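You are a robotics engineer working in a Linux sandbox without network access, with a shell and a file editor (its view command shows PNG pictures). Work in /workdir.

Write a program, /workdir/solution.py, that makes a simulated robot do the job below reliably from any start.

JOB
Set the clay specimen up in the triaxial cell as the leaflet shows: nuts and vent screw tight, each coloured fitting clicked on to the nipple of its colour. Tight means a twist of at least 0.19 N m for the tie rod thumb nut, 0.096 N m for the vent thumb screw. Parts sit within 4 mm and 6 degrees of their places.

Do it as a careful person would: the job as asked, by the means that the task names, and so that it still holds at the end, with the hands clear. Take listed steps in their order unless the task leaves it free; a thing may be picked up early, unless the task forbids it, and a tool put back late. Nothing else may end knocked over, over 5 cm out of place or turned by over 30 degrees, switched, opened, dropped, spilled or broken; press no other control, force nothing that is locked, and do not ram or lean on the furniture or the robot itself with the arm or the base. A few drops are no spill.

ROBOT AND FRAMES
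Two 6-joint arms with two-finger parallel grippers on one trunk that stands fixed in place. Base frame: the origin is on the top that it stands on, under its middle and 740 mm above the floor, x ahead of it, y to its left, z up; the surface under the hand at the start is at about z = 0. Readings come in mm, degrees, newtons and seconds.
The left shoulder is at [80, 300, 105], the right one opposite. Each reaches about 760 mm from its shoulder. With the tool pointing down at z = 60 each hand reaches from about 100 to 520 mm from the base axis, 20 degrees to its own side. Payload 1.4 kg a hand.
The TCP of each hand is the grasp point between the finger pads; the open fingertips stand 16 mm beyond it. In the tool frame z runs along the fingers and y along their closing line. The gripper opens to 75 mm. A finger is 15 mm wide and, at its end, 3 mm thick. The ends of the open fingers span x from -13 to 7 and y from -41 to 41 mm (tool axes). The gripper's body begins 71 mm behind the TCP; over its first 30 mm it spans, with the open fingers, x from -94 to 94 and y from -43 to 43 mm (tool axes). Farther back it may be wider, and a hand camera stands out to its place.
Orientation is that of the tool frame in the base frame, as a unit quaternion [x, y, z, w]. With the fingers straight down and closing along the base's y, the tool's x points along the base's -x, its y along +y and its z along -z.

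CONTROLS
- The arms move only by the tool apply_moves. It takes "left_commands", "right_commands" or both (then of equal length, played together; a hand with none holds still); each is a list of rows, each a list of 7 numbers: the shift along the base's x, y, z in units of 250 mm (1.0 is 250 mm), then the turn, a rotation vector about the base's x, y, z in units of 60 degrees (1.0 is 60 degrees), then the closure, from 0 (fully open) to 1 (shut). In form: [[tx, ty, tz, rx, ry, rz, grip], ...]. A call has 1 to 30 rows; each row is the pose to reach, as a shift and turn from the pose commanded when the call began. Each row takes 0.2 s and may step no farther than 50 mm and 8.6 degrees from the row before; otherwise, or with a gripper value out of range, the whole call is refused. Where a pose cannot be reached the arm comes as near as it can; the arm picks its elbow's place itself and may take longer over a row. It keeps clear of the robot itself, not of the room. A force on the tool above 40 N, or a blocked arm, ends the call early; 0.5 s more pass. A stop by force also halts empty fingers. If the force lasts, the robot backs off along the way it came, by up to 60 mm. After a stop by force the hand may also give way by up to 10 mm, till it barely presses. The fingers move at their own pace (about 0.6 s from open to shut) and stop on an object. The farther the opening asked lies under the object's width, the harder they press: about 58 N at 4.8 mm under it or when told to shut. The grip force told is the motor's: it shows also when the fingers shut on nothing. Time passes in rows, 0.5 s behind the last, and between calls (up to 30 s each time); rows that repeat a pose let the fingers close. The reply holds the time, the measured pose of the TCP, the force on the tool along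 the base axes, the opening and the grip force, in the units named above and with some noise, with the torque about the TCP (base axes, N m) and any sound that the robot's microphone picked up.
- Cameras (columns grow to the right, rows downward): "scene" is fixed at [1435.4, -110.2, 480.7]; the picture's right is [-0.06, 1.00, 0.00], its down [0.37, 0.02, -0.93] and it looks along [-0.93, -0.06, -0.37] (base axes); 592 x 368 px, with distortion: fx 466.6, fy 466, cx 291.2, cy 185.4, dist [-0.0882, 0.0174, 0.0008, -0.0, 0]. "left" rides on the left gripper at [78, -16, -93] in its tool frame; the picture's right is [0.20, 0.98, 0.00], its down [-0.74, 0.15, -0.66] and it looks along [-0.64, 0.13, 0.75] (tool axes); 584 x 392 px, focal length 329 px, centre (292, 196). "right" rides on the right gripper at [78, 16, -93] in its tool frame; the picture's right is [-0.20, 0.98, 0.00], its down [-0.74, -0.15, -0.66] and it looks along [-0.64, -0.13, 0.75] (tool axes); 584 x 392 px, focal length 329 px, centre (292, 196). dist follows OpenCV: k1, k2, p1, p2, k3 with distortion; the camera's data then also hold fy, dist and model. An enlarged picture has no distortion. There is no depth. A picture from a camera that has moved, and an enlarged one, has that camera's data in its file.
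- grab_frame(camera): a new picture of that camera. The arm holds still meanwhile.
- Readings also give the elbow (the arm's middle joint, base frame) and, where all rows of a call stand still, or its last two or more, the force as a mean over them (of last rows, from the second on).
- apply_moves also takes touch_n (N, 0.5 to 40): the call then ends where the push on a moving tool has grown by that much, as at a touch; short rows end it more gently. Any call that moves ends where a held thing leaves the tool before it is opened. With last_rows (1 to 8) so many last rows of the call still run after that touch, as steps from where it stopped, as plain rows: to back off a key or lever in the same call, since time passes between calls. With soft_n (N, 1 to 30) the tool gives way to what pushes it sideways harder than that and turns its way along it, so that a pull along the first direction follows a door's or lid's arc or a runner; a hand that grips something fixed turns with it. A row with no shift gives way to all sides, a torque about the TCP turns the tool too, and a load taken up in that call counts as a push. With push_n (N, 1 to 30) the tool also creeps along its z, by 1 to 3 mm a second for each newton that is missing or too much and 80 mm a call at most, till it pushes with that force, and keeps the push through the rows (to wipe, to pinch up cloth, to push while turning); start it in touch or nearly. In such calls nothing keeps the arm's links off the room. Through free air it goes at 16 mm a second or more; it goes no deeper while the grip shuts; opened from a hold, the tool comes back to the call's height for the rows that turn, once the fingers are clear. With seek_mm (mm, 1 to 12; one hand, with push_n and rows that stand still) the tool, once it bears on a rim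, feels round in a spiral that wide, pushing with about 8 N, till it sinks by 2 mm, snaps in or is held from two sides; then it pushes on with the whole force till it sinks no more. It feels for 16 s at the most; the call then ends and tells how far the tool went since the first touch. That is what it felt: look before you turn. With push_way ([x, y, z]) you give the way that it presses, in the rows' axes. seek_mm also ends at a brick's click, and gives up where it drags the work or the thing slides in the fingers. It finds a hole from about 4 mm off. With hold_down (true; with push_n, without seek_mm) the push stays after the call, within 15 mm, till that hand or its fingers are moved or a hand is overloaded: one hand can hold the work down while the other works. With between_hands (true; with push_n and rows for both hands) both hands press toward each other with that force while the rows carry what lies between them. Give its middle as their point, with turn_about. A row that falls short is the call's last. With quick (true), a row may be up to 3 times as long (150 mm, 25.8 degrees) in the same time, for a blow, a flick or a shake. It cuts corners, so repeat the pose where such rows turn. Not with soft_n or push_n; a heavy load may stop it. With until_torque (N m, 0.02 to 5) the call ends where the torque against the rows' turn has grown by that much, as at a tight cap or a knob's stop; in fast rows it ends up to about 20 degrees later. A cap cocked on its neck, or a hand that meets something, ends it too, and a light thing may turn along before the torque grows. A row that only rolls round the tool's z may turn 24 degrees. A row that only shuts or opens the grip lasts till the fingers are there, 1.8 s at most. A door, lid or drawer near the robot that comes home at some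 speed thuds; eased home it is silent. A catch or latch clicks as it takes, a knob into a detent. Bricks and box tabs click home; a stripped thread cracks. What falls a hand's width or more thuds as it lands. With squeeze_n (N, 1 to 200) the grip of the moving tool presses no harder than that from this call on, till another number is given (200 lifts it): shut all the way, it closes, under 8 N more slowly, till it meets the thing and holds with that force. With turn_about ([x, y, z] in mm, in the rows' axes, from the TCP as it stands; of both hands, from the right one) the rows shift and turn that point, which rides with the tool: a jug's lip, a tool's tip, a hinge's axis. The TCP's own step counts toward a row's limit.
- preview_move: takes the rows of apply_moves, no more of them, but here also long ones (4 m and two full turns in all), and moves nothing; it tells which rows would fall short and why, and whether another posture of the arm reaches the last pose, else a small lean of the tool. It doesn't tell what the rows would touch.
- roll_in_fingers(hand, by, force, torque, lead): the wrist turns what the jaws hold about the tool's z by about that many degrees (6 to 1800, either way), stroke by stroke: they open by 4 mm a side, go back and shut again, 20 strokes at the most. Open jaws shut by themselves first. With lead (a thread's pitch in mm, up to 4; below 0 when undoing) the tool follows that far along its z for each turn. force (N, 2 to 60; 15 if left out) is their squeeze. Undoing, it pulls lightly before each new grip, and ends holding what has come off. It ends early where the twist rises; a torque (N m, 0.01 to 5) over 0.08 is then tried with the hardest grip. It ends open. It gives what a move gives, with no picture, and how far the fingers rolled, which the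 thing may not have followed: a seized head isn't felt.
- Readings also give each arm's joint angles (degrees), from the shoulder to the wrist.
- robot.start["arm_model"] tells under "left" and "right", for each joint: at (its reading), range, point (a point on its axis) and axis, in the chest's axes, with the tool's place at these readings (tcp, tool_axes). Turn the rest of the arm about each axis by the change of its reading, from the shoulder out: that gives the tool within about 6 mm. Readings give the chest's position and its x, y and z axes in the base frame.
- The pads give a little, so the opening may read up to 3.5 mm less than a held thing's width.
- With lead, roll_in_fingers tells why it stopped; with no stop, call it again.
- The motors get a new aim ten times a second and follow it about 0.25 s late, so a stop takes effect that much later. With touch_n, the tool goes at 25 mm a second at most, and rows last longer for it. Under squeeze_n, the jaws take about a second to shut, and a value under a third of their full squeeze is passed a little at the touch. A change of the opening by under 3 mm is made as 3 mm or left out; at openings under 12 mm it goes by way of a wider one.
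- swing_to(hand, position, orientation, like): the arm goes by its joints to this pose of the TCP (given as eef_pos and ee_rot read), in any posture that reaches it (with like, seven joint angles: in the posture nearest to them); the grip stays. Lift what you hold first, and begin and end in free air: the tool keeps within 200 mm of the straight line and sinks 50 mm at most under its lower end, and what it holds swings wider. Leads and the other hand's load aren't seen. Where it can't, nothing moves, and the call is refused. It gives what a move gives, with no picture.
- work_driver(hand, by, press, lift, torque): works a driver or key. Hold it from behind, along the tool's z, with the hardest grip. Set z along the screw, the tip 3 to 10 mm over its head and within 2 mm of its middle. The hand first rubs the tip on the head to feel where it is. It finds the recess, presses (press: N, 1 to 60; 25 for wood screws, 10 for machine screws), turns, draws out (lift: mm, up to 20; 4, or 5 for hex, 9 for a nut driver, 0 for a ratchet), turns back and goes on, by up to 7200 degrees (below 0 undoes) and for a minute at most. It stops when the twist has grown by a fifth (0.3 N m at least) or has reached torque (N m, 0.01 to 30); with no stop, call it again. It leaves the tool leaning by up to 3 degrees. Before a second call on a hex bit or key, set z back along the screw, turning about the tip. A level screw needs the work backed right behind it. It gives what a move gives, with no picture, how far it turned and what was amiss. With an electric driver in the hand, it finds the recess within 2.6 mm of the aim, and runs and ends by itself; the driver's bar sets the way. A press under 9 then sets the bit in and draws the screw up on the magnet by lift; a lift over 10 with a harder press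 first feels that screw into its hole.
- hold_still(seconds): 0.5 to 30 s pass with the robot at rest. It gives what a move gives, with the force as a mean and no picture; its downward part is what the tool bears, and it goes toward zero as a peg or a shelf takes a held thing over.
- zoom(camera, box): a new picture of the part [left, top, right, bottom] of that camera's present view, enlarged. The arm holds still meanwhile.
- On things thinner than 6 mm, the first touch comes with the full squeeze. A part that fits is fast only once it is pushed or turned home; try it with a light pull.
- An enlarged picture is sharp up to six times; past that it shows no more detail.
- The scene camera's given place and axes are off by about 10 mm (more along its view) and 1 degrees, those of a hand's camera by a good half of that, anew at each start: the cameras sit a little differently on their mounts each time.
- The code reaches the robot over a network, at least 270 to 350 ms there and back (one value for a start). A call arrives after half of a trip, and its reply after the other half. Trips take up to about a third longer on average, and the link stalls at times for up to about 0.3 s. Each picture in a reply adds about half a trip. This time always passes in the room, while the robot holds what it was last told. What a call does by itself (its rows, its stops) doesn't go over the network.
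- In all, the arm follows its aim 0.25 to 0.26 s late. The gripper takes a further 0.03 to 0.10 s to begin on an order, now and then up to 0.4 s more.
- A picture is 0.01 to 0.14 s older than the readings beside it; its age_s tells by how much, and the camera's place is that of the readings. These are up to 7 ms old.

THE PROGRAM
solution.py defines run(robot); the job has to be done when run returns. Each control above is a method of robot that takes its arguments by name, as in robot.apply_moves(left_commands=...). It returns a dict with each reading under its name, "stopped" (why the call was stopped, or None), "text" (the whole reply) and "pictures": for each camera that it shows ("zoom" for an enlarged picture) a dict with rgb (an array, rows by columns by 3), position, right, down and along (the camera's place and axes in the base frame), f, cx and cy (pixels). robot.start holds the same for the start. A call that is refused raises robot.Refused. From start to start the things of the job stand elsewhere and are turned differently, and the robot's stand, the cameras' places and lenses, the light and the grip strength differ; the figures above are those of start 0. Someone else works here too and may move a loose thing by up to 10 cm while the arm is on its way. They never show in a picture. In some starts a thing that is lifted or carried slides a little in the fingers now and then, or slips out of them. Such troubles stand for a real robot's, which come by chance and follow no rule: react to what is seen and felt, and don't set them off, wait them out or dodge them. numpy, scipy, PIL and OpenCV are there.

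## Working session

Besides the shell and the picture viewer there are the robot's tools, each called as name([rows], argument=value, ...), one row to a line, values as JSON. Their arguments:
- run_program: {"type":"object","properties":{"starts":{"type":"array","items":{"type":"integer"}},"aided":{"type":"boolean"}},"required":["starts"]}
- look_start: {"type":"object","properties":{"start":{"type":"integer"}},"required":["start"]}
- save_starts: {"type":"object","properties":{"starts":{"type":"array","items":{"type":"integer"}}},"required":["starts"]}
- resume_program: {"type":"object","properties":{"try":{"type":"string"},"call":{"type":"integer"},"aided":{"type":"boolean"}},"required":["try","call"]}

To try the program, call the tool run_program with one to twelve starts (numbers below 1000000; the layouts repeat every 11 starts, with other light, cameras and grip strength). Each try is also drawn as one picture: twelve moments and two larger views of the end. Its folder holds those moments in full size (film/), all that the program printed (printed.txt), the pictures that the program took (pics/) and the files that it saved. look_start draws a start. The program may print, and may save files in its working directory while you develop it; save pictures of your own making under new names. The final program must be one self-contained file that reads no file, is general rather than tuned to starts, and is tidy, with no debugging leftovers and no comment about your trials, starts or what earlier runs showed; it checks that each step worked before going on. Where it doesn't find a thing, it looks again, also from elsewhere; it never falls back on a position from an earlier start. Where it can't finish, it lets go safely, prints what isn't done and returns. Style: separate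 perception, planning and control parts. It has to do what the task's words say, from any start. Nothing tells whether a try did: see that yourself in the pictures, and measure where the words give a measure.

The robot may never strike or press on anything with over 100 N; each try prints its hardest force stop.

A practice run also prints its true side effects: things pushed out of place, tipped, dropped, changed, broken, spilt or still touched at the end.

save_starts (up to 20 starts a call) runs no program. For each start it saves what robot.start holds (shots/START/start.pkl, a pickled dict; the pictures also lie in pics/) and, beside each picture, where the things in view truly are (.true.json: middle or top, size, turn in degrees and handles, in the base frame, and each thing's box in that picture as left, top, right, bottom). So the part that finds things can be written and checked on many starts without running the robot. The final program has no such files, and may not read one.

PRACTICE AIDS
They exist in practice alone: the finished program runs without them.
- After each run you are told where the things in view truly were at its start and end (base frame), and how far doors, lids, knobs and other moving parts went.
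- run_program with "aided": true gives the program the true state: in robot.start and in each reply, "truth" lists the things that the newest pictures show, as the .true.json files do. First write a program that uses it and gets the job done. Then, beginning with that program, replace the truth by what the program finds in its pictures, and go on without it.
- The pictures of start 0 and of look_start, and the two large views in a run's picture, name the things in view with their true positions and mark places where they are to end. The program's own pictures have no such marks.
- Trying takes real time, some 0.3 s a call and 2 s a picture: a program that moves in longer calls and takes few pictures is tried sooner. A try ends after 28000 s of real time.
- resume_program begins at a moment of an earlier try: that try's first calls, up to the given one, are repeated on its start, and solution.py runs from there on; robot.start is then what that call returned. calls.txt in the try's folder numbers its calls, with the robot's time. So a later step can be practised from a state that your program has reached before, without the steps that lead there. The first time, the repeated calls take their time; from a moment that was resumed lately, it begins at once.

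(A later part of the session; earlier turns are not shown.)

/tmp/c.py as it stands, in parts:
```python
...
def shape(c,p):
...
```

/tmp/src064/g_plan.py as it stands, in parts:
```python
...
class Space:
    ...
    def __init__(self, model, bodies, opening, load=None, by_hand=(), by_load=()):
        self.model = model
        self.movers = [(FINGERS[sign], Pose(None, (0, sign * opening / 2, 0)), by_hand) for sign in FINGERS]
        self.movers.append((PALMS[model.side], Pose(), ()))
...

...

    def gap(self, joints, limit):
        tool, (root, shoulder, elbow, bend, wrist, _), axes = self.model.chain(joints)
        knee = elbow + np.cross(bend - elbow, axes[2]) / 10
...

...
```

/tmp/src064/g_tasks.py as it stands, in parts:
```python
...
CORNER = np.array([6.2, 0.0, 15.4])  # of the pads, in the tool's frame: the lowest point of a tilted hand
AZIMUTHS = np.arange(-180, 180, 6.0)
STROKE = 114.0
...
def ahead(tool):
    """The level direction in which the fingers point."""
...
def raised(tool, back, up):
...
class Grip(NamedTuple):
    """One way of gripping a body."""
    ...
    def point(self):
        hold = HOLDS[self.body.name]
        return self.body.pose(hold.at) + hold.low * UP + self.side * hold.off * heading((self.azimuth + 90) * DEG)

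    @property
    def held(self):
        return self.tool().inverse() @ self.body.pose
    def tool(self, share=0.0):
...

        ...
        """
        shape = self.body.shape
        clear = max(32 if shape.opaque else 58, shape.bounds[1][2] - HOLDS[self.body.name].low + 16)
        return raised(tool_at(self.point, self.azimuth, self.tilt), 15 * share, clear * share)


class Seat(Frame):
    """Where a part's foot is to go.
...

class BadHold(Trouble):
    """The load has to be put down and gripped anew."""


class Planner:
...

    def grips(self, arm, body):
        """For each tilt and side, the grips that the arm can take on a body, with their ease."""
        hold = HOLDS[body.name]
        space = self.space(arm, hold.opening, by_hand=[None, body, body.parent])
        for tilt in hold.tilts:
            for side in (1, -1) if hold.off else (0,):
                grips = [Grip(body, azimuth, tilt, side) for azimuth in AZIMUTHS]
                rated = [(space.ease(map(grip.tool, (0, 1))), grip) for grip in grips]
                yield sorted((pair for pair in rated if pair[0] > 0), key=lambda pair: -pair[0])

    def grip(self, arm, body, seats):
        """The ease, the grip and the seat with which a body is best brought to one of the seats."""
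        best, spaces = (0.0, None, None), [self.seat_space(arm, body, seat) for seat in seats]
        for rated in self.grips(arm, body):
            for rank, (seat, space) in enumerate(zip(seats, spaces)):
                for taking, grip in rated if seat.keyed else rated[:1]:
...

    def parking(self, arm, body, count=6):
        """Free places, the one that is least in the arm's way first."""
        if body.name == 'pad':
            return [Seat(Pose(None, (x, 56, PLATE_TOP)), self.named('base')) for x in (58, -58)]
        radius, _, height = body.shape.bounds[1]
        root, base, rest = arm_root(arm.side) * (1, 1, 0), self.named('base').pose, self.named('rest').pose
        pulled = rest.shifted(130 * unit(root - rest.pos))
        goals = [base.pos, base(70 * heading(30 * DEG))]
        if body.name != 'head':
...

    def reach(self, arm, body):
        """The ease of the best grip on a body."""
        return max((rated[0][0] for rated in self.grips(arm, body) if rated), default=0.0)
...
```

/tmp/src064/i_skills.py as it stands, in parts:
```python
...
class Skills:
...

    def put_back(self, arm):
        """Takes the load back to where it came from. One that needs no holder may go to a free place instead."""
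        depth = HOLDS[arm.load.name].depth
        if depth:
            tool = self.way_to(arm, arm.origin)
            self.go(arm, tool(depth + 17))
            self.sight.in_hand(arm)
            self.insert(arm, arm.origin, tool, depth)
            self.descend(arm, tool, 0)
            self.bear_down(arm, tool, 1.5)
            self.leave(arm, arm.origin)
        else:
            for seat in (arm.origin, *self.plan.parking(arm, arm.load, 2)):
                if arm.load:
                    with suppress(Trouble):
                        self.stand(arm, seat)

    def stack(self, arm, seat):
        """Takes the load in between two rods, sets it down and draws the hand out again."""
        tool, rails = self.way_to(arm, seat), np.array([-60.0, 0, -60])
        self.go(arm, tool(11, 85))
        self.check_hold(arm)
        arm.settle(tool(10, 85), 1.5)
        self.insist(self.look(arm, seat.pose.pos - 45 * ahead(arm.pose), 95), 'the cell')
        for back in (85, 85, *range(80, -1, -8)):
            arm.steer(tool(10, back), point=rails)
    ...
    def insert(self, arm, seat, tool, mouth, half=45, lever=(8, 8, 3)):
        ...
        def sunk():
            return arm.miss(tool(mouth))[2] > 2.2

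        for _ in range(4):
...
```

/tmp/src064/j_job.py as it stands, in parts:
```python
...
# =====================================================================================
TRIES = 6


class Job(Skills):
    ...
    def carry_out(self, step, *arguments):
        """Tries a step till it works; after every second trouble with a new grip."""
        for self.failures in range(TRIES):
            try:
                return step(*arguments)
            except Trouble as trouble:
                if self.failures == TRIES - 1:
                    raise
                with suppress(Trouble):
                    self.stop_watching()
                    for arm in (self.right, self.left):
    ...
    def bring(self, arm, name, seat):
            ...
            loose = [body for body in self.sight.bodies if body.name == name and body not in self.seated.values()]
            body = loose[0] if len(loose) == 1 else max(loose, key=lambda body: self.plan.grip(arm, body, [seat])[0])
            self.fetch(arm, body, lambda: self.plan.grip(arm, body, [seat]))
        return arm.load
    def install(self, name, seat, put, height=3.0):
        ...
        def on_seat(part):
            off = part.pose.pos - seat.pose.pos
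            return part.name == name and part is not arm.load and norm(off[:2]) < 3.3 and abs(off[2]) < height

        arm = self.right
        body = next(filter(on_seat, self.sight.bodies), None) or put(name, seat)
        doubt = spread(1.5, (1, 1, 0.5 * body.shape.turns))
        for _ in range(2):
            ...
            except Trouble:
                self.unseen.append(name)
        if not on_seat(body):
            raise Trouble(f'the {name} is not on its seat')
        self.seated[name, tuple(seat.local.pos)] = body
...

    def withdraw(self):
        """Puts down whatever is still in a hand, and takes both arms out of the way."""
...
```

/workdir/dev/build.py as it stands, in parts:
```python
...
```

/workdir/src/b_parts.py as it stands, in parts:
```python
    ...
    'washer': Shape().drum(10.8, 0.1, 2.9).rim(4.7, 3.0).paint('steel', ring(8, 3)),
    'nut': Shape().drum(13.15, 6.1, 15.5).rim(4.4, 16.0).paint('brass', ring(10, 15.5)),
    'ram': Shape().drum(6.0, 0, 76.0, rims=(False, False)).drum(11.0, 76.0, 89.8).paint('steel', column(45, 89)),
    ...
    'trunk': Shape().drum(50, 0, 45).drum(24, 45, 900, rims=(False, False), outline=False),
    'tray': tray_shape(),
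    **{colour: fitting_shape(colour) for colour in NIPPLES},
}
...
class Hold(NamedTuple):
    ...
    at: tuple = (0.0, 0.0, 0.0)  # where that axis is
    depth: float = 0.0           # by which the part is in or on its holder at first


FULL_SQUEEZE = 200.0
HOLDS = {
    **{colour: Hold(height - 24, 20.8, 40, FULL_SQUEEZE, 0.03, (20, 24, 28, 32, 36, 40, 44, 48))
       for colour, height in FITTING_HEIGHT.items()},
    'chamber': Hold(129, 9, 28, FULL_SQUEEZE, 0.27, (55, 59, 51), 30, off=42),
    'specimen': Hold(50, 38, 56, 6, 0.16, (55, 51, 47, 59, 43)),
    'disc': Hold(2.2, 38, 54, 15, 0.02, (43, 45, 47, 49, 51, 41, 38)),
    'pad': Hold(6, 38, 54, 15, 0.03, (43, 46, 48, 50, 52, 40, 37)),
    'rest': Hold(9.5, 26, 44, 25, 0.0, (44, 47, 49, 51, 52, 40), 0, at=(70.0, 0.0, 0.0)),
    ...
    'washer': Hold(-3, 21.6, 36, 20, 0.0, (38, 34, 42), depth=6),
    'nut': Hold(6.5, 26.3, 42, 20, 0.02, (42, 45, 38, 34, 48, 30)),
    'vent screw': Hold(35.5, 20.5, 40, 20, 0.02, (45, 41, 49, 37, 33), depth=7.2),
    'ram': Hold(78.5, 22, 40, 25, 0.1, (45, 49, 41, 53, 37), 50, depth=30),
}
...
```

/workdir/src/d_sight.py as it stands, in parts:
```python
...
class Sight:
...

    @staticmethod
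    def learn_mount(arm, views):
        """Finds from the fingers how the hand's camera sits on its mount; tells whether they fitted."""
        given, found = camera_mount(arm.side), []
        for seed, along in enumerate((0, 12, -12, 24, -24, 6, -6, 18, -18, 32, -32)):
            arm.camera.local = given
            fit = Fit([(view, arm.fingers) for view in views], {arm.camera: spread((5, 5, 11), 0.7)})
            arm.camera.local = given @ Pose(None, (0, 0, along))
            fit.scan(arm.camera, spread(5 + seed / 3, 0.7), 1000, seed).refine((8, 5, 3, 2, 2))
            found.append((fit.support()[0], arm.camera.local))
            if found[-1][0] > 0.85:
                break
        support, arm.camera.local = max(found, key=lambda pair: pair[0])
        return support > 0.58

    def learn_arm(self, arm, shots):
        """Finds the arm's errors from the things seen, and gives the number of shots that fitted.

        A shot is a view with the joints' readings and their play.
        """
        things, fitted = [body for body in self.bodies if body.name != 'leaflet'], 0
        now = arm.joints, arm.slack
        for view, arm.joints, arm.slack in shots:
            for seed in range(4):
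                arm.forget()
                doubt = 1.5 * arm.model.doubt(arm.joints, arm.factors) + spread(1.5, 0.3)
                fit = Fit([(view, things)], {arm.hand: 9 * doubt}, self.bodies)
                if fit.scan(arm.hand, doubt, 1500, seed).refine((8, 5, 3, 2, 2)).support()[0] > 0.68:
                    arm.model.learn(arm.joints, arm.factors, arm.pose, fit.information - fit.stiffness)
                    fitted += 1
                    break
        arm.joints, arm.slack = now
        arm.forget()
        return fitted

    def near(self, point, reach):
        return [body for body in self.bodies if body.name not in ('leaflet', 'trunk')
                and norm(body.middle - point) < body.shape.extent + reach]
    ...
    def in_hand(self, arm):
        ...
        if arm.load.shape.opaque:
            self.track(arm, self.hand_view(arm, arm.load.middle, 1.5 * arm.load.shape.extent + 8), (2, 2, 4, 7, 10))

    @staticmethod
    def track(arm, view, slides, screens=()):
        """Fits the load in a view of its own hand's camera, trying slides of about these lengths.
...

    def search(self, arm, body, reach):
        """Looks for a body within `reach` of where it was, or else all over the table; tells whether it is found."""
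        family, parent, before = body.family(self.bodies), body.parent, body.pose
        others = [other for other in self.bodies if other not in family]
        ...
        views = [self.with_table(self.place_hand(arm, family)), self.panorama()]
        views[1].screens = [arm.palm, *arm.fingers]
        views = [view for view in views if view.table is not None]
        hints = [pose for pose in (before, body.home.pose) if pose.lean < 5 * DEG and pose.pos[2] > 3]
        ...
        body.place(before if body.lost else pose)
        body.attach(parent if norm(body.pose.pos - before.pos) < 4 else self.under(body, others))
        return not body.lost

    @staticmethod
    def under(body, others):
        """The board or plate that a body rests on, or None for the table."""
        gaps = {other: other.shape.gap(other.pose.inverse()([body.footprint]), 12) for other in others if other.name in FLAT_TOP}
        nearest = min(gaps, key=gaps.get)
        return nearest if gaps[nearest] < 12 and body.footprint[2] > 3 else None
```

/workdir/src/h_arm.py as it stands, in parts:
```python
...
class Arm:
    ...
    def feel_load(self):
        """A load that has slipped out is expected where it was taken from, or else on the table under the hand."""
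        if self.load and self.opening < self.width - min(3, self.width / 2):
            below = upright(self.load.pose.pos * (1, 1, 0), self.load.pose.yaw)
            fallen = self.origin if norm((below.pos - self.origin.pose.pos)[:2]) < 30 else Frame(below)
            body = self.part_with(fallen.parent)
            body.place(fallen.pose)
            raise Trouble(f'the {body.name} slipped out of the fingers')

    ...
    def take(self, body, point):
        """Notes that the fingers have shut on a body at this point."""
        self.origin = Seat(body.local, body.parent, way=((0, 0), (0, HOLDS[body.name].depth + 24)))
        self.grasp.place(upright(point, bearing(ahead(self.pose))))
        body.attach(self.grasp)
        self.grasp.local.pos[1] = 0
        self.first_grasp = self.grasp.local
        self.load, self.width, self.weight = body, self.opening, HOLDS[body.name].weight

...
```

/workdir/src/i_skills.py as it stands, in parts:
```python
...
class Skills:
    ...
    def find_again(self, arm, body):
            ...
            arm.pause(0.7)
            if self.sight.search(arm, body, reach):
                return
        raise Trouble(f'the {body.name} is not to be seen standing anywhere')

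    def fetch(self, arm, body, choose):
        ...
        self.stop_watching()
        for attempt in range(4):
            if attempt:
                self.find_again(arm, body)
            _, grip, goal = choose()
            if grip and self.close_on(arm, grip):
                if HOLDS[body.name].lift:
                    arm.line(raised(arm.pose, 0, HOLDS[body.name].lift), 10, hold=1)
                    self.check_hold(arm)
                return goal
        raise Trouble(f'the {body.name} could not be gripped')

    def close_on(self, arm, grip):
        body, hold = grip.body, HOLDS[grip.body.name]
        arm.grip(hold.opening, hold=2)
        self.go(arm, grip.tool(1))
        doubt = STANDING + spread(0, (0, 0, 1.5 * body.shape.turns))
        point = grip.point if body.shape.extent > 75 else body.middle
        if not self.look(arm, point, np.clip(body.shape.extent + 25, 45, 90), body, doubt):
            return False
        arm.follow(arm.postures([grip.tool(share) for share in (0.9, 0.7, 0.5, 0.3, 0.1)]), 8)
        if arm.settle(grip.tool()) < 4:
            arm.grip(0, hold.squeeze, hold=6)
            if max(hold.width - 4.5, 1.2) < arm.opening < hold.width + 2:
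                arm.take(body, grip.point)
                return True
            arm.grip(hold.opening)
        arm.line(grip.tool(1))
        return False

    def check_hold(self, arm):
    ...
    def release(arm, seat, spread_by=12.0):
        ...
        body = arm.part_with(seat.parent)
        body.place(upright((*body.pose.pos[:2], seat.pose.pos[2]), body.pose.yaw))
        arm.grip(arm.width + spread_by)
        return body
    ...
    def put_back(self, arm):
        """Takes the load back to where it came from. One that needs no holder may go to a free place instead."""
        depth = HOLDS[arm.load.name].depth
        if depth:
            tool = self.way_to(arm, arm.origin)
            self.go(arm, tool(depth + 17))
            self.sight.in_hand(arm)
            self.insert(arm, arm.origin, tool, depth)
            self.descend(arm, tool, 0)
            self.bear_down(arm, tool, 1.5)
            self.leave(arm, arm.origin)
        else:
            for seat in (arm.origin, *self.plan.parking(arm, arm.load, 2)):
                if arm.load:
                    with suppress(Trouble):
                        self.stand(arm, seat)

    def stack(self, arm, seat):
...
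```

View /workdir/v/a.png

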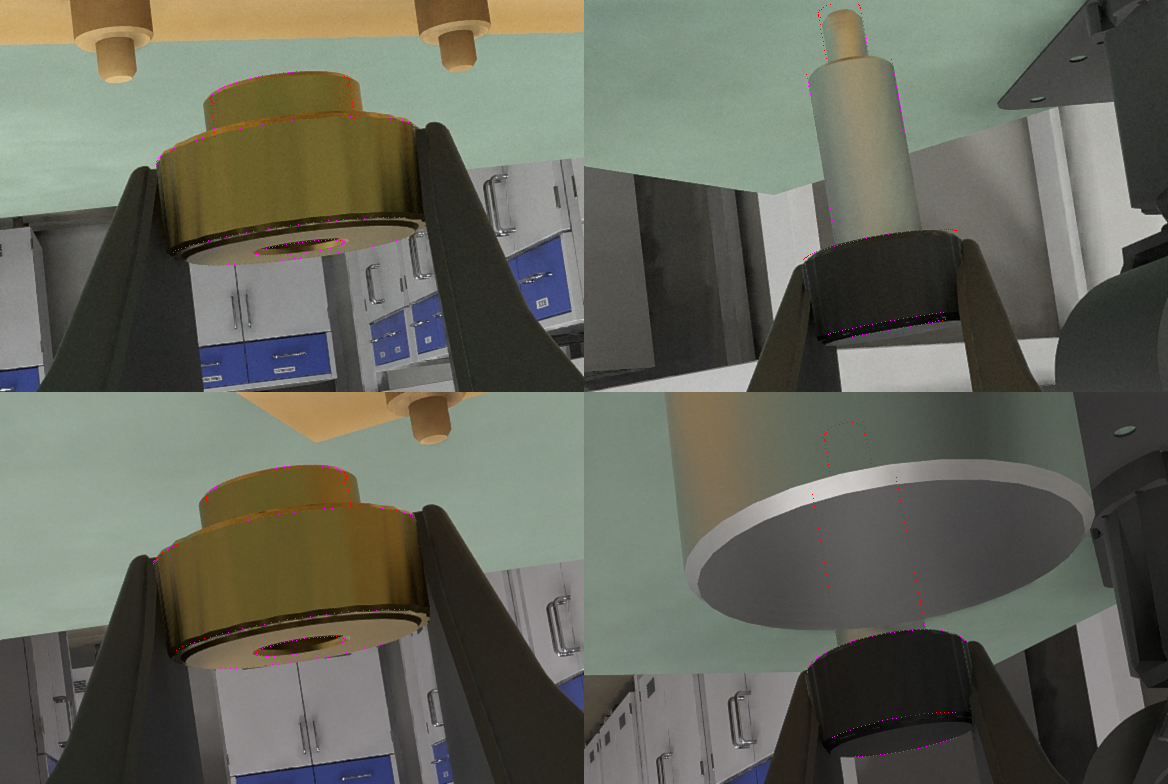

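```bash
cd /workdir; export OMP_NUM_THREADS=1; cat > dev/t3.py <<'E'
import sys; sys.path.insert(0,'/workdir/dev')
from rp import *
import re
old=SHAPES['nut']; new=Shape().drum(13.15, 6.1, 15.5).drum(8.0,0.1,6.1,rims=(True,False)).rim(4.4, 16.0).paint('brass', ring(10, 15.5))
R=[]
for s in (343,345):
  for m in list(re.finditer(r'look#(\d+)[^\n]* nut\[',open(f'/workdir/logs/064_start{s}/log.txt').read()))[::2]:
    o=[]
    for sh in (old,new):
      SHAPES['nut']=sh; J,name,a,k=load(64,s,int(m[1])); J.sight.look(*a,**k); o+=[LAST['merit'],a[3].pose.pos]
    R.append([o[0],o[2],*(o[3]-o[1])])
R=np.array(R); print(len(R),R.mean(0),R.std(0),R.min(0),R.max(0))
E
timeout 500 python3 dev/t3.py; sed -i "s/'nut': Shape().drum(13.15, 6.1, 15.5).rim(4.4, 16.0).paint('brass', ring(10, 15.5)),/'nut': (Shape().drum(13.15, 6.1, 15.5).drum(8.0, 0.1, 6.1, rims=(True, False)).rim(4.4, 16.0)\n            .paint('brass', ring(10, 15.5))),/" src/b_parts.py; python3 dev/build.py; python3 dev/t1.py 64 341 108 112; python3 dev/t1.py 64 351 41 42 44 45
```

```text
31 [0.93 0.91 0.04 0.04 0.11] [0.03 0.04 0.1  0.08 0.1 ] [ 0.87  0.79 -0.2  -0.17 -0.14] [0.97 0.96 0.32 0.26 0.35]
108 nut 130 True tray 0:0.51[226. -36.  16.]h-43 2s 90:0.78[222. -36.  21.]h2 1s 180:0.49[197. -35.  16.]h53 1s
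112 nut 170 True tray 0:0.52[221. -37.  16.]h8 2s 90:0.77[221. -36.  21.]h3 1s 180:0.45[220. -33.  16.]h-83 1s
41 specimen 130 True None 0:0.23[398.  60.  38.]h87 3s 90:0.81[445. 128.  19.]h-81 1s
42 specimen 170 True None 0:0.25[408. 117.  38.]h66 3s 90:0.80[445. 128.  19.]h-81 1s
44 specimen None True None 0:0.26[ 803. -696.   38.]h151 5s 90:0.80[445. 128.  19.]h-80 1s
45 specimen None True None 0:0.25[ 803. -696.   38.]h141 5s 90:0.78[445. 128.  19.]h-80 1s
```

```bash
cd /workdir; export OMP_NUM_THREADS=1; grep -h 'search#' logs/064_start342/log.txt | cut -c1-90 | awk 'NR%4==1'; grep -h 'search#' logs/064_start34[679]/log.txt | cut -c1-90 | awk 'NR%4==1'
```

```text
  search#21 c249 False [0.79] 3s pad[ 0.  0. -0.]0E[8.6 2.6 0. ]
  search#27 c319 False [0.78] 3s pad[ 0. -0. -0.]-0E[-9.3 10.7 -8. ]
  search#61 c675 False [0.93] 4s pad[-0.  0. -0.]-0E[8.8 3.6 0. ]
  search#143 c1442 False [0.84] 4s vent screw[-0. -0.  0.]0E[14.7  4.1 -0. ]
  search#149 c1519 True [0.85] 3s vent screw[88.2 84.  -7.2]-0E[ 89.2 118.5  -1.5]
  search#155 c1589 False [0.91] 4s vent screw[0. 0. 0.]0E[ 89.2 118.5  -1.5]
  search#160 c1653 False [0.93] 4s vent screw[0. 0. 0.]0E[ 89.2 118.5  -1.5]
  search#165 c1718 False [0.92] 4s vent screw[0. 0. 0.]0E[ 89.2 118.5  -1.5]
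  search#170 c1782 False [1.0] 4s vent screw[0. 0. 0.]0E[ 89.2 118.5  -1.5]
  search#174 c1840 False [0.9] 4s vent screw[0. 0. 0.]0E[ 89.2 118.5  -1.5]
  search#32 c350 True [0.98] 3s specimen[-3.4 -2.2 -0. ]18E[-4.8  0.6 -0. ]
  search#86 c857 True [0.92] 3s washer[ 0.3 -0.3  0. ]-0
  search#90 c917 True [0.93] 3s washer[-0.5  0.4 -0. ]-0
  search#94 c977 True [0.92] 3s washer[ 0.3 -0.3  0. ]0
  search#98 c1037 True [0.93] 3s washer[ 41.  -35.6  -0. ]-0
  search#102 c1097 True [0.92] 3s washer[-0.3  0.1 -0. ]-0
  search#79 c807 True [0.95] 4s washer[ 429.5 -369.8 -175.2]-147
```

```bash
cd /workdir; export OMP_NUM_THREADS=1; python3 dev/t1.py 64 342 21 27 61 143 149 155
```

```text
21 pad 130 True rest 0:0.69[ 683. -123.   24.]h163 2s 90:0.25[ 695. -129.   27.]h-25 4s 180:0.34[ 670. -116.   16.]h143 1s
27 pad 130 False rest 0:0.41[ 666. -113.   16.]h5 3s 90:0.27[ 707. -130.   27.]h96 4s 179:0.34[ 669. -116.   15.]h142 1s
61 pad 170 True base 0:0.60[ 408. -113.  138.]h123 2s 90:0.30[ 391. -284.   19.]h-80 3s 180:0.29[ 495. -114.   30.]h-28 2s
143 vent screw 170 True tray 0:0.57[156. 131.  39.]h-44 2s 79:0.57[ 46. 285.   9.]h30 1s 180:0.45[ 96. 285.  18.]h-154 1s
149 vent screw 130 True None 0:0.48[224. 225.  26.]h176 2s 79:0.41[ 84. 274.   9.]h1 2s 180:0.42[ 93. 288.  18.]h92 1s
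155 vent screw None False None 0:0.45[222. 227.  26.]h-138 4s 79:0.47[ 64. 283.   9.]h-29 3s 180:0.44[100. 318.  18.]h-127 2s
```

View /workdir/v/a.png

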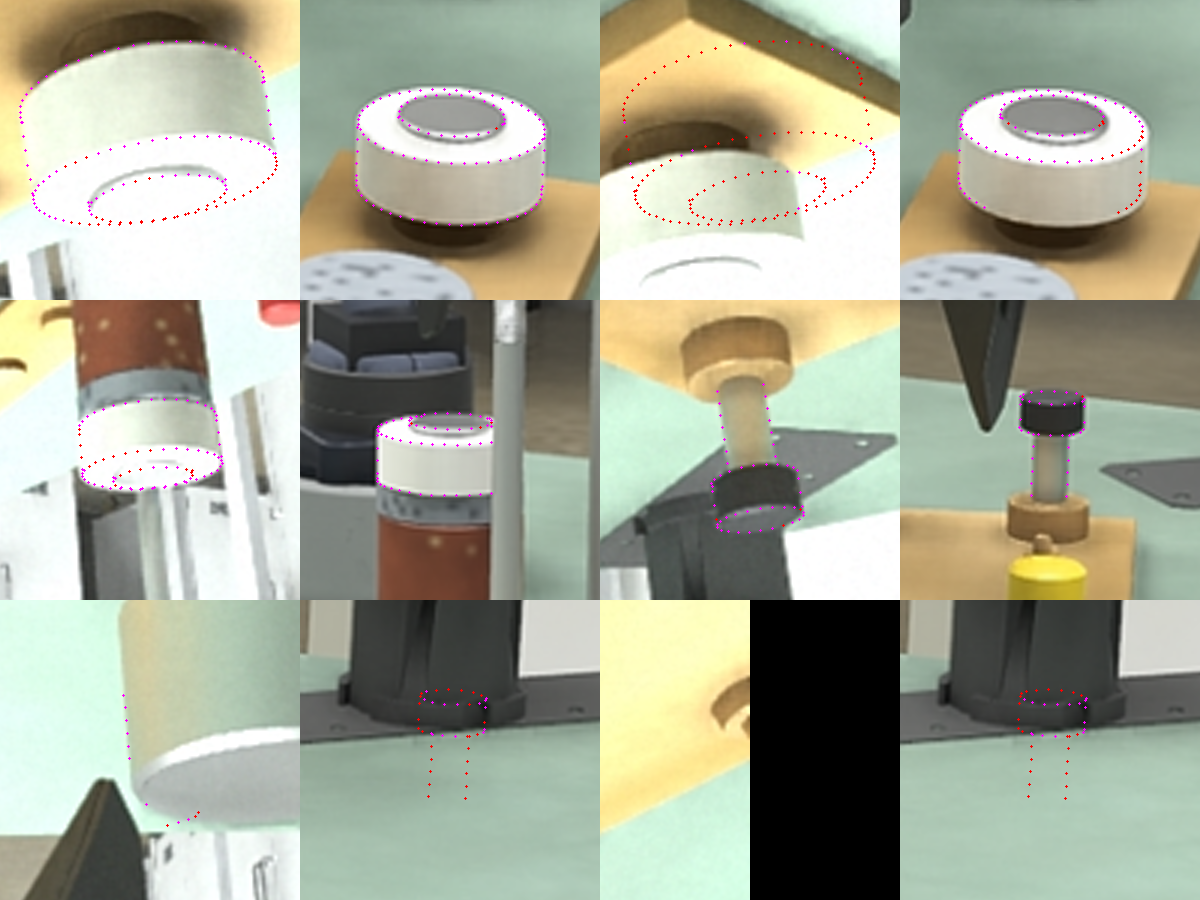

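```bash
cd /workdir; cat > /tmp/e3.py <<'E'
import sys; sys.path.insert(0,'/workdir/dev')
from ed import sub
# parts
sub('b_parts.py','''    depth: float = 0.0           # by which the part is in or on its holder at first
''','''    depth: float = 0.0           # by which the part is in or on its holder at first
    waist: float = 0.0           # where along its axis it is gripped when it has tipped over
''')
sub('b_parts.py','(20, 24, 28, 32, 36, 40, 44, 48))','(20, 24, 28, 32, 36, 40, 44, 48), waist=height - 10)')
sub('b_parts.py','(55, 51, 47, 59, 43)),','(55, 51, 47, 59, 43), waist=42),')
sub('b_parts.py','(43, 46, 48, 50, 52, 40, 37)),','(43, 46, 48, 50, 52, 40, 37), waist=12),')
sub('b_parts.py',"0.02, (42, 45, 38, 34, 48, 30)),","0.02, (42, 45, 38, 34, 48, 30), waist=13.5),")
sub('b_parts.py',"depth=7.2)","depth=7.2, waist=42)")
sub('b_parts.py',"depth=30)","depth=30, waist=85)")
sub('b_parts.py',"""    'tray': tray_shape(),
""","""    'arm foot': Shape().drum(95, 0, 5).drum(48, 0, 150).paint('dark', ring(48, 50)),
    'tray': tray_shape(),
""")
# sight
sub('d_sight.py','''            self.track(arm, self.hand_view(arm, arm.load.middle, 1.5 * arm.load.shape.extent + 8), (2, 2, 4, 7, 10))''',
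'''            view = self.hand_view(arm, arm.load.middle, 1.5 * arm.load.shape.extent + 8)
            self.track(arm, view, (2, 2, 4, 7, 10), self.near(arm.load.middle, 120))''')
sub('d_sight.py','def track(arm, view, slides, screens=()):','def track(arm, view, slides, screens):')
sub('d_sight.py','''    def search(self, arm, body, reach):
        """Looks for a body within `reach` of where it was, or else all over the table; tells whether it is found."""
''','''    def search(self, arm, body, reach, arms):
        """Looks for a body within `reach` of where it was, or else all over the table; tells whether it is found."""
''')
sub('d_sight.py','''        views[1].screens = [arm.palm, *arm.fingers]
''','''        views[1].screens = [part for each in arms for part in (each.palm, *each.fingers, *each.links)]
        others += [Body('arm foot', SHAPES['arm foot'], Pose(None, arm_root(each.side) * (1, 1, 0))) for each in arms]
''')
sub('d_sight.py','''        body.attach(parent if norm(body.pose.pos - before.pos) < 4 else self.under(body, others))
        return not body.lost

    @staticmethod
    def under(body, others):
        """The board or plate that a body rests on, or None for the table."""
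        gaps = {other: other.shape.gap(other.pose.inverse()([body.footprint]), 12) for other in others if other.name in FLAT_TOP}
        nearest = min(gaps, key=gaps.get)
        return nearest if gaps[nearest] < 12 and body.footprint[2] > 3 else None
''','''        if body.footprint[2] > 3:
            gaps = {other: other.shape.gap(other.pose.inverse()([body.footprint]), 12)
                    for other in others if other.name in FLAT_TOP}
            body.attach(min(gaps, key=gaps.get) if min(gaps.values()) < 12 else parent)
        return not body.lost
''')
# space
sub('g_plan.py','''    def gap(self, joints, limit):
''','''    def sight_gap(self, eye, point, limit):
        """How near a line of sight comes to anything that the hand may not touch."""
        line = np.linspace(eye, point + 22 * unit(eye - point), 14)
        near = np.linalg.norm(self.middles - line[7], axis=1) - self.extents < norm(eye - point) / 2 + limit
        for body, inverse, _ in (self.bodies[i] for i in np.flatnonzero(near)):
            if body not in self.by_hand:
                limit = body.shape.gap(inverse(line), limit)
        return limit

    def gap(self, joints, limit):
''')
sub('g_plan.py','        self.model = model\n        self.movers','        self.model, self.by_hand = model, by_hand\n        self.movers')
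# planner
sub('g_tasks.py','''AZIMUTHS = np''','''PAD_MIDDLE = np.array([0.0, 0.0, 10.0])
AZIMUTHS = np''')
sub('g_tasks.py','''        hold = HOLDS[self.body.name]
        return self.body.pose(hold.at) +''','''        hold = HOLDS[self.body.name]
        if self.body.tipped:
            waist = self.body.pose(hold.waist * UP)
            return waist + max(self.body.footprint[2] + 10 - waist[2], 0) * UP
        return self.body.pose(hold.at) +''')
sub('g_tasks.py','''        shape = self.body.shape
        clear =''','''        shape = self.body.shape
        if self.body.tipped:
            return Pose(aim(self.azimuth, self.tilt), self.point + 45 * share * UP) @ Pose(None, -PAD_MIDDLE)
        clear =''')
sub('g_tasks.py','''

class BadHold''','''
    def landing(self, pose):
        """Where a part comes to rest that is let go in this pose."""
        return upright((*pose.pos[:2], self.pose.pos[2]), pose.yaw)


class Bed(Seat):
    """Where a part is to be laid on its side."""

    def __init__(self, local):
        super().__init__(local, keyed=True)

    def tool(self, held, azimuth, back=0.0, up=0.0):
        hand = held.inverse()
        poses = [self.pose @ upright((0, 0, 0), side * DEG - bearing(hand.rot[:, 1])) @ hand for side in (90, -90)]
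        return min(poses, key=lambda pose: pose.axis[2]).shifted(up * UP)

    def landing(self, pose):
        return self.pose


class BadHold''')
sub('g_tasks.py','''    def grips(self, arm, body):
        """For each tilt and side, the grips that the arm can take on a body, with their ease."""
        hold = HOLDS[body.name]
        space = self.space(arm, hold.opening, by_hand=[None, body, body.parent])
        for tilt in hold.tilts:
            for side in (1, -1) if hold.off else (0,):
                grips = [Grip(body, azimuth, tilt, side) for azimuth in AZIMUTHS]
                rated = [(space.ease(map(grip.tool, (0, 1))), grip) for grip in grips]
                yield sorted((pair for pair in rated if pair[0] > 0), key=lambda pair: -pair[0])

    def grip(self, arm, body, seats):
        """The ease, the grip and the seat with which a body is best brought to one of the seats."""
        best, spaces = (0.0, None, None), [self.seat_space(arm, body, seat) for seat in seats]
        for rated in self.grips(arm, body):
''','''    @staticmethod
    def possible_grips(body, to_bed):
        """Lists of grips that hold a body alike.

        A part on its side is gripped with the camera on top, so that it is held as if it had stood.
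        Any grip across it will do for laying it down elsewhere.
        """
        hold, along, lean = HOLDS[body.name], bearing(body.pose.axis) / DEG, body.pose.lean / DEG
        if not body.tipped:
            return [[Grip(body, azimuth, tilt, side) for azimuth in AZIMUTHS]
                    for tilt in hold.tilts for side in ((1, -1) if hold.off else (0,))]
        if not to_bed:
            return [[Grip(body, along, tilt - lean)] for tilt in (42, 46, 50, 52, 54, 56, 58)]
        if lean > 150:
            return [[Grip(body, azimuth, tilt) for azimuth in AZIMUTHS[::3]] for tilt in (44, 47, 50, -32, -35)]
        return [[Grip(body, azimuth, tilt) for azimuth in (along, along + 180)] for tilt in (0, 15, -15, 30, -30, 42)]

    def grips(self, arm, body, to_bed=False):
        """Lists of like grips that the arm can take on a body, with their ease, which is less if the view is barred."""
        hold = HOLDS[body.name]
        space = self.space(arm, hold.opening, by_hand=[None, body, body.parent])

        def rate(grip):
            ease, eye, lift = space.ease(map(grip.tool, (0, 1))), arm.camera.local.pos, hold.lift * UP
            if ease > 0:
                gap = space.sight_gap(grip.tool()(eye) + lift, grip.point + lift, 10)
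                ease *= max(space.sight_gap(grip.tool(1)(eye), grip.point, gap) / 10, 0.15)
            return ease, grip

        for grips in self.possible_grips(body, to_bed):
            yield sorted((pair for pair in map(rate, grips) if pair[0] > 0), key=lambda pair: -pair[0])

    def grip(self, arm, body, seats):
        """The ease, the grip and the seat with which a body is best brought to one of the seats."""
        best, spaces = (0.0, None, None), [self.seat_space(arm, body, seat) for seat in seats]
        for rated in self.grips(arm, body, any(isinstance(seat, Bed) for seat in seats)):
''')
sub('g_tasks.py','''    def reach(self, arm, body):
''','''    def handy_places(self, arm, body):
        """Free places on the table from which the arm picks a strayed part up well, the best first.

        One that stands on its head is laid down a little short of level, as the hand cannot tilt farther there.
        """
        start, rated = body.pose, []
        for spot in self.free_spots(arm, body, 4):
            if not body.tipped:
                rated.append((1.0, spot))
                continue
            for yaw in AZIMUTHS[::3]:
                place, lean = upright(spot.pose.pos, yaw * DEG), LEANS[body.name][0]
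                body.place(place @ resting(body.shape, lean))
                bed = Bed(place @ resting(body.shape, 100) if start.lean > 150 * DEG else body.pose)
                rated.append((self.reach(arm, body), bed))
        body.place(start)
        return [seat for ease, seat in sorted(rated, key=lambda pair: -pair[0])[:12] if ease > 0.1]

    def reach(self, arm, body):
''')
sub('g_tasks.py','''    def parking(self, arm, body, count=6):
        """Free places, the one that is least in the arm's way first."""
        if body.name == 'pad':
            return [Seat(Pose(None, (x, 56, PLATE_TOP)), self.named('base')) for x in (58, -58)]
        radius''','''    def parking(self, arm, body, count=6):
        if body.name == 'pad':
            return [Seat(Pose(None, (x, 56, PLATE_TOP)), self.named('base')) for x in (58, -58)]
        return self.free_spots(arm, body, count)

    def free_spots(self, arm, body, count):
        """Free places on the table, the one that is least in the arm's way first."""
        radius''')
# arm
sub('h_arm.py','''        """A load that has slipped out is expected where it was taken from, or else on the table under the hand."""
        if self.load and self.opening < self.width - min(3, self.width / 2):
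            below = upright(self.load.pose.pos * (1, 1, 0), self.load.pose.yaw)
            fallen = self.origin if norm((below.pos - self.origin.pose.pos)[:2]) < 30 else Frame(below)
            body = self.part_with(fallen.parent)
            body.place(fallen.pose)
''','''        """A load that has slipped out has to be looked for, beginning on the table under the hand."""
        if self.load and self.opening < self.width - min(3, self.width / 2):
            body = self.part_with(None)
            body.place(upright(body.middle * (1, 1, 0), body.pose.yaw))
            body.lost = True
''')
sub('h_arm.py','''        self.origin = Seat(body.local, body.parent, way=((0, 0), (0, HOLDS[body.name].depth + 24)))
        self.grasp.place(upright(point, bearing(ahead(self.pose))))
        body.attach(self.grasp)
        self.grasp.local.pos[1] = 0
        self.first_grasp = self.grasp.local
''','''        self.origin = Seat(upright(body.footprint, body.pose.yaw))
        self.origin.attach(body.parent)
        forward = unit(np.cross(self.pose.rot[:, 1], body.pose.axis))
        self.grasp.place(Pose(np.c_[forward, np.cross(body.pose.axis, forward), body.pose.axis], point))
        body.attach(self.grasp)
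        seen = self.grasp.local
        squared = rot_of(turn_between(seen.rot[:, 1], (0, 1, 0))) @ seen.rot
        self.grasp.local = self.first_grasp = Pose(squared, seen.pos * (1, 0, 1))
''')
# skills
sub('i_skills.py','self.sight.search(arm, body, reach):','self.sight.search(arm, body, reach, self.plan.arms):')
sub('i_skills.py','is not to be seen standing anywhere','is not to be seen anywhere')
sub('i_skills.py','''        for attempt in range(4):
            if attempt:
                self.find_again(arm, body)
            _, grip, goal = choose()
            if grip and self.close_on(arm, grip):
                if HOLDS[body.name].lift:
                    arm.line(raised(arm.pose, 0, HOLDS[body.name].lift), 10, hold=1)
                    self.check_hold(arm)
                return goal
        raise Trouble(f'the {body.name} could not be gripped')

    def close_on(self, arm, grip):
''','''        for attempt in range(4):
            if attempt or body.lost:
                self.find_again(arm, body)
            _, grip, goal = choose()
            if grip and self.pick(arm, grip):
                return goal
            if not grip and (body.tipped or attempt and body.parent is None and HOLDS[body.name].lift):
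                self.make_handy(arm, body)
        raise Trouble(f'the {body.name} could not be gripped')

    def make_handy(self, arm, body):
        """Has either arm move a part that has strayed to where this one can use it."""
        places = self.plan.handy_places(arm, body)
        _, grip, place, helper = max(((*self.plan.grip(helper, body, places), helper) for helper in self.plan.arms),
                                     key=lambda choice: choice[0] * (2 if choice[-1] is arm else 1))
        if grip and self.pick(helper, grip):
            self.stand(helper, place)
        if helper is not arm:
            self.stand_aside(helper)

    def pick(self, arm, grip):
        taken, lift = self.close_on(arm, grip), HOLDS[grip.body.name].lift
        if taken and lift:
            arm.line(raised(arm.pose, 0, lift), 10, hold=1)
            self.check_hold(arm)
        return taken

    def close_on(self, arm, grip):
''')
sub('i_skills.py','''        doubt = STANDING + spread(0, (0, 0, 1.5 * body.shape.turns))
''','''        doubt = level_spread(body, (2.5, 2.5, 0.3), 1.5)
''')
sub('i_skills.py','''        body.place(upright((*body.pose.pos[:2], seat.pose.pos[2]), body.pose.yaw))
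''','''        body.place(seat.landing(body.pose))
''')
sub('i_skills.py','''        """Takes the load back to where it came from. One that needs no holder may go to a free place instead."""
        depth = HOLDS[arm.load.name].depth
        if depth:
            tool = self.way_to(arm, arm.origin)
            self.go(arm, tool(depth + 17))
            self.sight.in_hand(arm)
            self.insert(arm, arm.origin, tool, depth)
            self.descend(arm, tool, 0)
            self.bear_down(arm, tool, 1.5)
            self.leave(arm, arm.origin)
        else:
            for seat in (arm.origin, *self.plan.parking(arm, arm.load, 2)):
                if arm.load:
                    with suppress(Trouble):
                        self.stand(arm, seat)
''','''        """Takes the load back to its holder, or else to where it came from or to a free place."""
        body, depth = arm.load, HOLDS[arm.load.name].depth
        if depth:
            with suppress(Trouble):
                holder = Seat(body.home.local, body.home.parent, way=((0, 0), (0, depth + 24)))
                tool = self.way_to(arm, holder)
                self.go(arm, tool(depth + 17))
                self.sight.in_hand(arm)
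                self.insert(arm, holder, tool, depth)
                self.descend(arm, tool, 0)
                self.bear_down(arm, tool, 1.5)
                self.leave(arm, holder)
        seats = [] if depth and body.name in LEANS else [*[arm.origin] * (not depth), *self.plan.parking(arm, body, 2)]
        for seat in seats + self.plan.beds(arm, body):
            if arm.load:
                with suppress(Trouble):
                    self.stand(arm, seat)
''')
E
python3 /tmp/e3.py
```

```text
(no output)
```

```bash
cd /workdir; cat > /tmp/e4.py <<'E'
import sys,re; sys.path.insert(0,'/workdir/dev')
from ed import sub
s=open('/workdir/src/i_skills.py').read()
a=s.index('    def put_back(self, arm):'); b=s.index('    def stack(self')
s=s[:a]+'''    def put_back(self, arm):
        """Takes the load back to its holder, or else to where it came from or to a free place."""
        body, seats = arm.load, []
        if HOLDS[body.name].depth:
            with suppress(Trouble):
                self.put_in_holder(arm)
        else:
            seats = [arm.origin] * (not isinstance(arm.origin, Bed)) + self.plan.parking(arm, body, 2)
        for seat in seats + [arm.origin] * isinstance(arm.origin, Bed):
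            if arm.load:
                with suppress(Trouble):
                    self.stand(arm, seat)

    def put_in_holder(self, arm):
        home, depth = arm.load.home, HOLDS[arm.load.name].depth
        holder = Seat(home.local, home.parent, way=((0, 0), (0, depth + 24)))
        tool = self.way_to(arm, holder)
        self.go(arm, tool(depth + 17))
        self.sight.in_hand(arm)
        self.insert(arm, holder, tool, depth)
        self.descend(arm, tool, 0)
        self.bear_down(arm, tool, 1.5)
        self.leave(arm, holder)

'''+s[b:]
open('/workdir/src/i_skills.py','w').write(s)
sub('i_skills.py','''        if grip and self.pick(helper, grip):
            self.stand(helper, place)
        if helper is not arm:
            self.stand_aside(helper)
''','''        try:
            if grip and self.pick(helper, grip):
                self.stand(helper, place)
        finally:
            if helper.load:
                self.put_back(helper)
            if helper is not arm:
                self.stand_aside(helper)
''')
sub('i_skills.py','''            return arm.miss(tool(mouth))[2] > 2.2
''','''            miss = arm.miss(tool(mouth))
            return miss[2] > 2.2 and norm(miss[:2]) < 3.5
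''')
sub('h_arm.py','Seat(upright(body.footprint, body.pose.yaw))','Bed(body.pose) if body.tipped else Seat(body.pose)')
sub('j_job.py','''            body = loose[0] if len(loose) == 1 else max(loose, key=lambda body: self.plan.grip(arm, body, [seat])[0])
''','''            loose = [body for body in loose if body.lost] or loose
            body = loose[0] if len(loose) == 1 else max(loose, key=lambda body: self.plan.grip(arm, body, [seat])[0])
''')
sub('j_job.py','''            return part.name == name and part is not arm.load and norm(off[:2]) < 3.3 and abs(off[2]) < height
''','''            stands = part is not arm.load and not part.lost and not part.tipped
            return part.name == name and stands and norm(off[:2]) < 3.3 and abs(off[2]) < height
''')
sub('j_job.py','''                self.unseen.append(name)
        if not on_seat(body):
''','''                body.lost = False
                self.unseen.append(name)
        if not on_seat(body):
            body.lost = True
''')
sub('j_job.py','''        arm = self.right
        self.descend(arm, self.start_on(name, seat, ROD_TOP - HEAD_TOP), 5)
        body''','''        arm, mouth = self.right, ROD_TOP - HEAD_TOP
        tool = self.start_on(name, seat, mouth)
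        self.descend(arm, tool, 5)
        seen = self.look(arm, seat.pose.pos + 8 * UP, 45)
        if not seen or norm(arm.miss(tool(5)) * (1, 1, 0.6)) > 4:
            arm.line(tool(mouth + 14), 6)
            raise BadHold('the washer is not on its rod')
        body''')
sub('j_job.py','''        """Tries a step till it works; after every second trouble with a new grip."""
        for self.failures in range(TRIES):
            try:
                return step(*arguments)
            except Trouble as trouble:
                if self.failures == TRIES - 1:
                    raise
                with suppress(Trouble):
''','''        """Tries a step till it works; after every second trouble with a new grip."""
        for self.failures in range(TRIES):
            try:
                return step(*arguments)
            except MISHAPS as trouble:
                if self.failures == TRIES - 1:
                    raise
                with suppress(*MISHAPS):
''')
sub('j_job.py','''TRIES = 6
''','''TRIES = 6
MISHAPS = (Trouble, ArithmeticError, LookupError, TypeError, ValueError, cv2.error)  # a fit or a plan may break down, too
''')
s=open('/workdir/src/j_job.py').read()
a=s.index('    def withdraw'); s=s[:a]+s[a:].replace('suppress(Trouble)','suppress(*MISHAPS)').replace('except Trouble as','except MISHAPS as')
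open('/workdir/src/j_job.py','w').write(s)
E
python3 /tmp/e4.py; python3 dev/build.py; cat dev/dry2.py; cat dev/ch1.py dev/launch.py
```

```text
"""kinematic dry run of the whole job with surveyed worlds: python3 dry2.py [starts]"""
import sys,pickle,time,traceback,glob; sys.path.insert(0,'/workdir/dev')
import sol
from sol import *
np.set_printoptions(precision=1,suppress=True,linewidth=170)
M=pickle.load(open('/workdir/dev/models.pkl','rb'))
class Rb:
    class Refused(Exception): pass
    def __init__(s,st): s.start=pickle.load(open(f'/workdir/shots/{st%11}/start.pkl','rb')); s.t=0; s.calls=0
J=None; V='-v' in sys.argv
def play(a,aims,closures=None,**o):
    if not len(aims): return
    k=3 if o.get('quick') else 1; P=[tool_pose(a.side,q) for q in [a.aim]+list(aims)]
    for p,q in zip(P,P[1:]):
        d,t=apart(p,q); assert d<=50*k and t<=8.6*k,('row',d,t)
    if closures: a.closure=closures[-1]
    a.aim=aims[-1]; a.robot.t+=len(aims)*.2+.9; a.robot.calls+=1
    a.joints=a.model.reading(a.wanted,a.weight,a.push); a.opening=75*(1-a.closure)
    if a.opening<1: a.opening=a.width if a.load else HOLDS[J.tgt.name].width-1.5
    if 'until_torque' in o: a.joints=a.aim=aims[0]; a.locate(); a.wanted=a.posture; raise Stopped('torque')
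    a.heard='snap'; a.torque=np.array([0,0,.3]); a.locate()
Arm.play=play; Arm.pause=lambda a,s:None; Arm.resync=lambda a:None
for n in('look','in_hand','place_hand'): setattr(Sight,n,lambda *a,**k:True)
def find_again(s,a,b): raise Trouble('find_again '+b.name)
Skills.find_again=find_again
def wrap_(cls,name,show):
    f=getattr(cls,name)
    def g(s,*a,**k):
        r=f(s,*a,**k); show(s,a,r); return r
    setattr(cls,name,g)
OUT=[]
def gs(r): return 'NONE' if r[1] is None else f'{r[0]:.2f} az{r[1].azimuth:.0f} t{r[1].tilt}'+(f' s{r[1].side}' if r[1].side else '')
wrap_(Planner,'grip',lambda s,a,r:OUT.append(gs(r)+(f' @{r[2].pose.pos[:2].round()}' if r[2] and not r[2].parent else '')))
wrap_(Planner,'slide',lambda s,a,r:OUT.append(gs(r)+(f' {a[1].pose.pos[:2].round()},{a[1].pose.yaw/DEG:.0f}->{r[2].pos[:2].round()},{r[2].yaw/DEG:.0f}' if r[2] else '')))
wrap_(Planner,'azimuth',lambda s,a,r:OUT.append(f'->az{r:.0f}'))
wrap_(Planner,'arc',lambda s,a,r:OUT.append(f'arc{r and tuple(map(int,r))}'))
wrap_(Planner,'side_view',lambda s,a,r:OUT.append('EYE'+('none' if r is None else str(a[0].model.chain(r)[0].pos.round()) if V else '')))
wrap_(Planner,'hook',lambda s,a,r:OUT.append(f'hook{len(r[0])} tilt{np.arccos(-r[0][0].axis[2])/DEG:.0f} {r[1].pos[:2].round()},{r[1].yaw/DEG:.0f}'))
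wrap_(Skills,'stand_aside',lambda s,a,r:OUT.append('aside'))
co=Skills.close_on
def close_on(s,a,g): s.tgt=g.body; return co(s,a,g)
Skills.close_on=close_on
st=Skills.straddle
def straddle(s,a,b): s.tgt=b; return st(s,a,b)
Skills.straddle=straddle
def setup(s):
    global J
    rb=Rb(s); J=Job(rb); W,cam,_=pickle.load(open(f'/workdir/dev/sw{s}.pkl','rb'))
    for b in W: b.shape=SHAPES[b.name]
    J.sight.bodies+=W+[Body('rods',SHAPES['rods'],Pose(),next(b for b in W if b.name=='base'))]
    for a in(J.left,J.right): a.model,a.camera.local=M[s,a.side]; a.locate(); a.wanted=a.posture
    J.plan.mark_table(); J.rest_home=J.plan.named('rest').pose; J.stand_aside(J.right); OUT.clear(); return J
if __name__=='__main__':
  for s in [int(x) for x in sys.argv[1:] if x[0]!='-'] or range(11,22):
    J=setup(s); T=time.process_time(); print('== layout',s%11)
    for name,*step in J.steps()[1:]:
        t=time.process_time(); OUT.clear(); err=''
        try: step[0](*step[1:])
        except Trouble as e: err='!!! '+str(e)+' '+'>'.join(f'{f.name}' for f in traceback.extract_tb(e.__traceback__)[1:])
        except Exception: traceback.print_exc(); err='!!! crash'
        if V or err or '-p' in sys.argv: print(f'  {name}: {time.process_time()-t:.0f}s',*OUT,err,flush=True)
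        if err: break
    else: J.withdraw()
    print('  cpu',round(time.process_time()-T),'sim',round(J.right.robot.t),'calls',J.right.robot.calls,flush=True)
def choose(job,steps,start):
    names=[s[0] for s in steps]; m=start//110
    if m==0: return steps[:names.index('setting the chamber aside')]
    if m==1: return steps[:1]+steps[4:names.index('the chamber')]
    if m==2: return steps[:1]+steps[names.index('the chamber'):]
    return steps
"""python3 launch.py [choose-file]: freezes sol.py + tracer.py and writes solution.py"""
import sys,os,shutil,time,subprocess
subprocess.run(['python3','/workdir/dev/build.py'])
d='/workdir/dev/frozen/'+time.strftime('%d%H%M%S'); os.makedirs(d)
for f in('sol.py','tracer.py'): shutil.copy('/workdir/dev/'+f,d)
ch=open(sys.argv[1]).read() if len(sys.argv)>1 else 'choose=None\n'
open('/workdir/solution.py','w').write(f"import os; os.environ['OMP_NUM_THREADS']='1'\nimport sys; sys.path.insert(0,'{d}')\nimport tracer\nfrom sol import *\n{ch}\ndef run(robot): tracer.run(robot,choose)\n")
subprocess.run(['python3','-c','import solution'],cwd='/workdir'); print(d)
```

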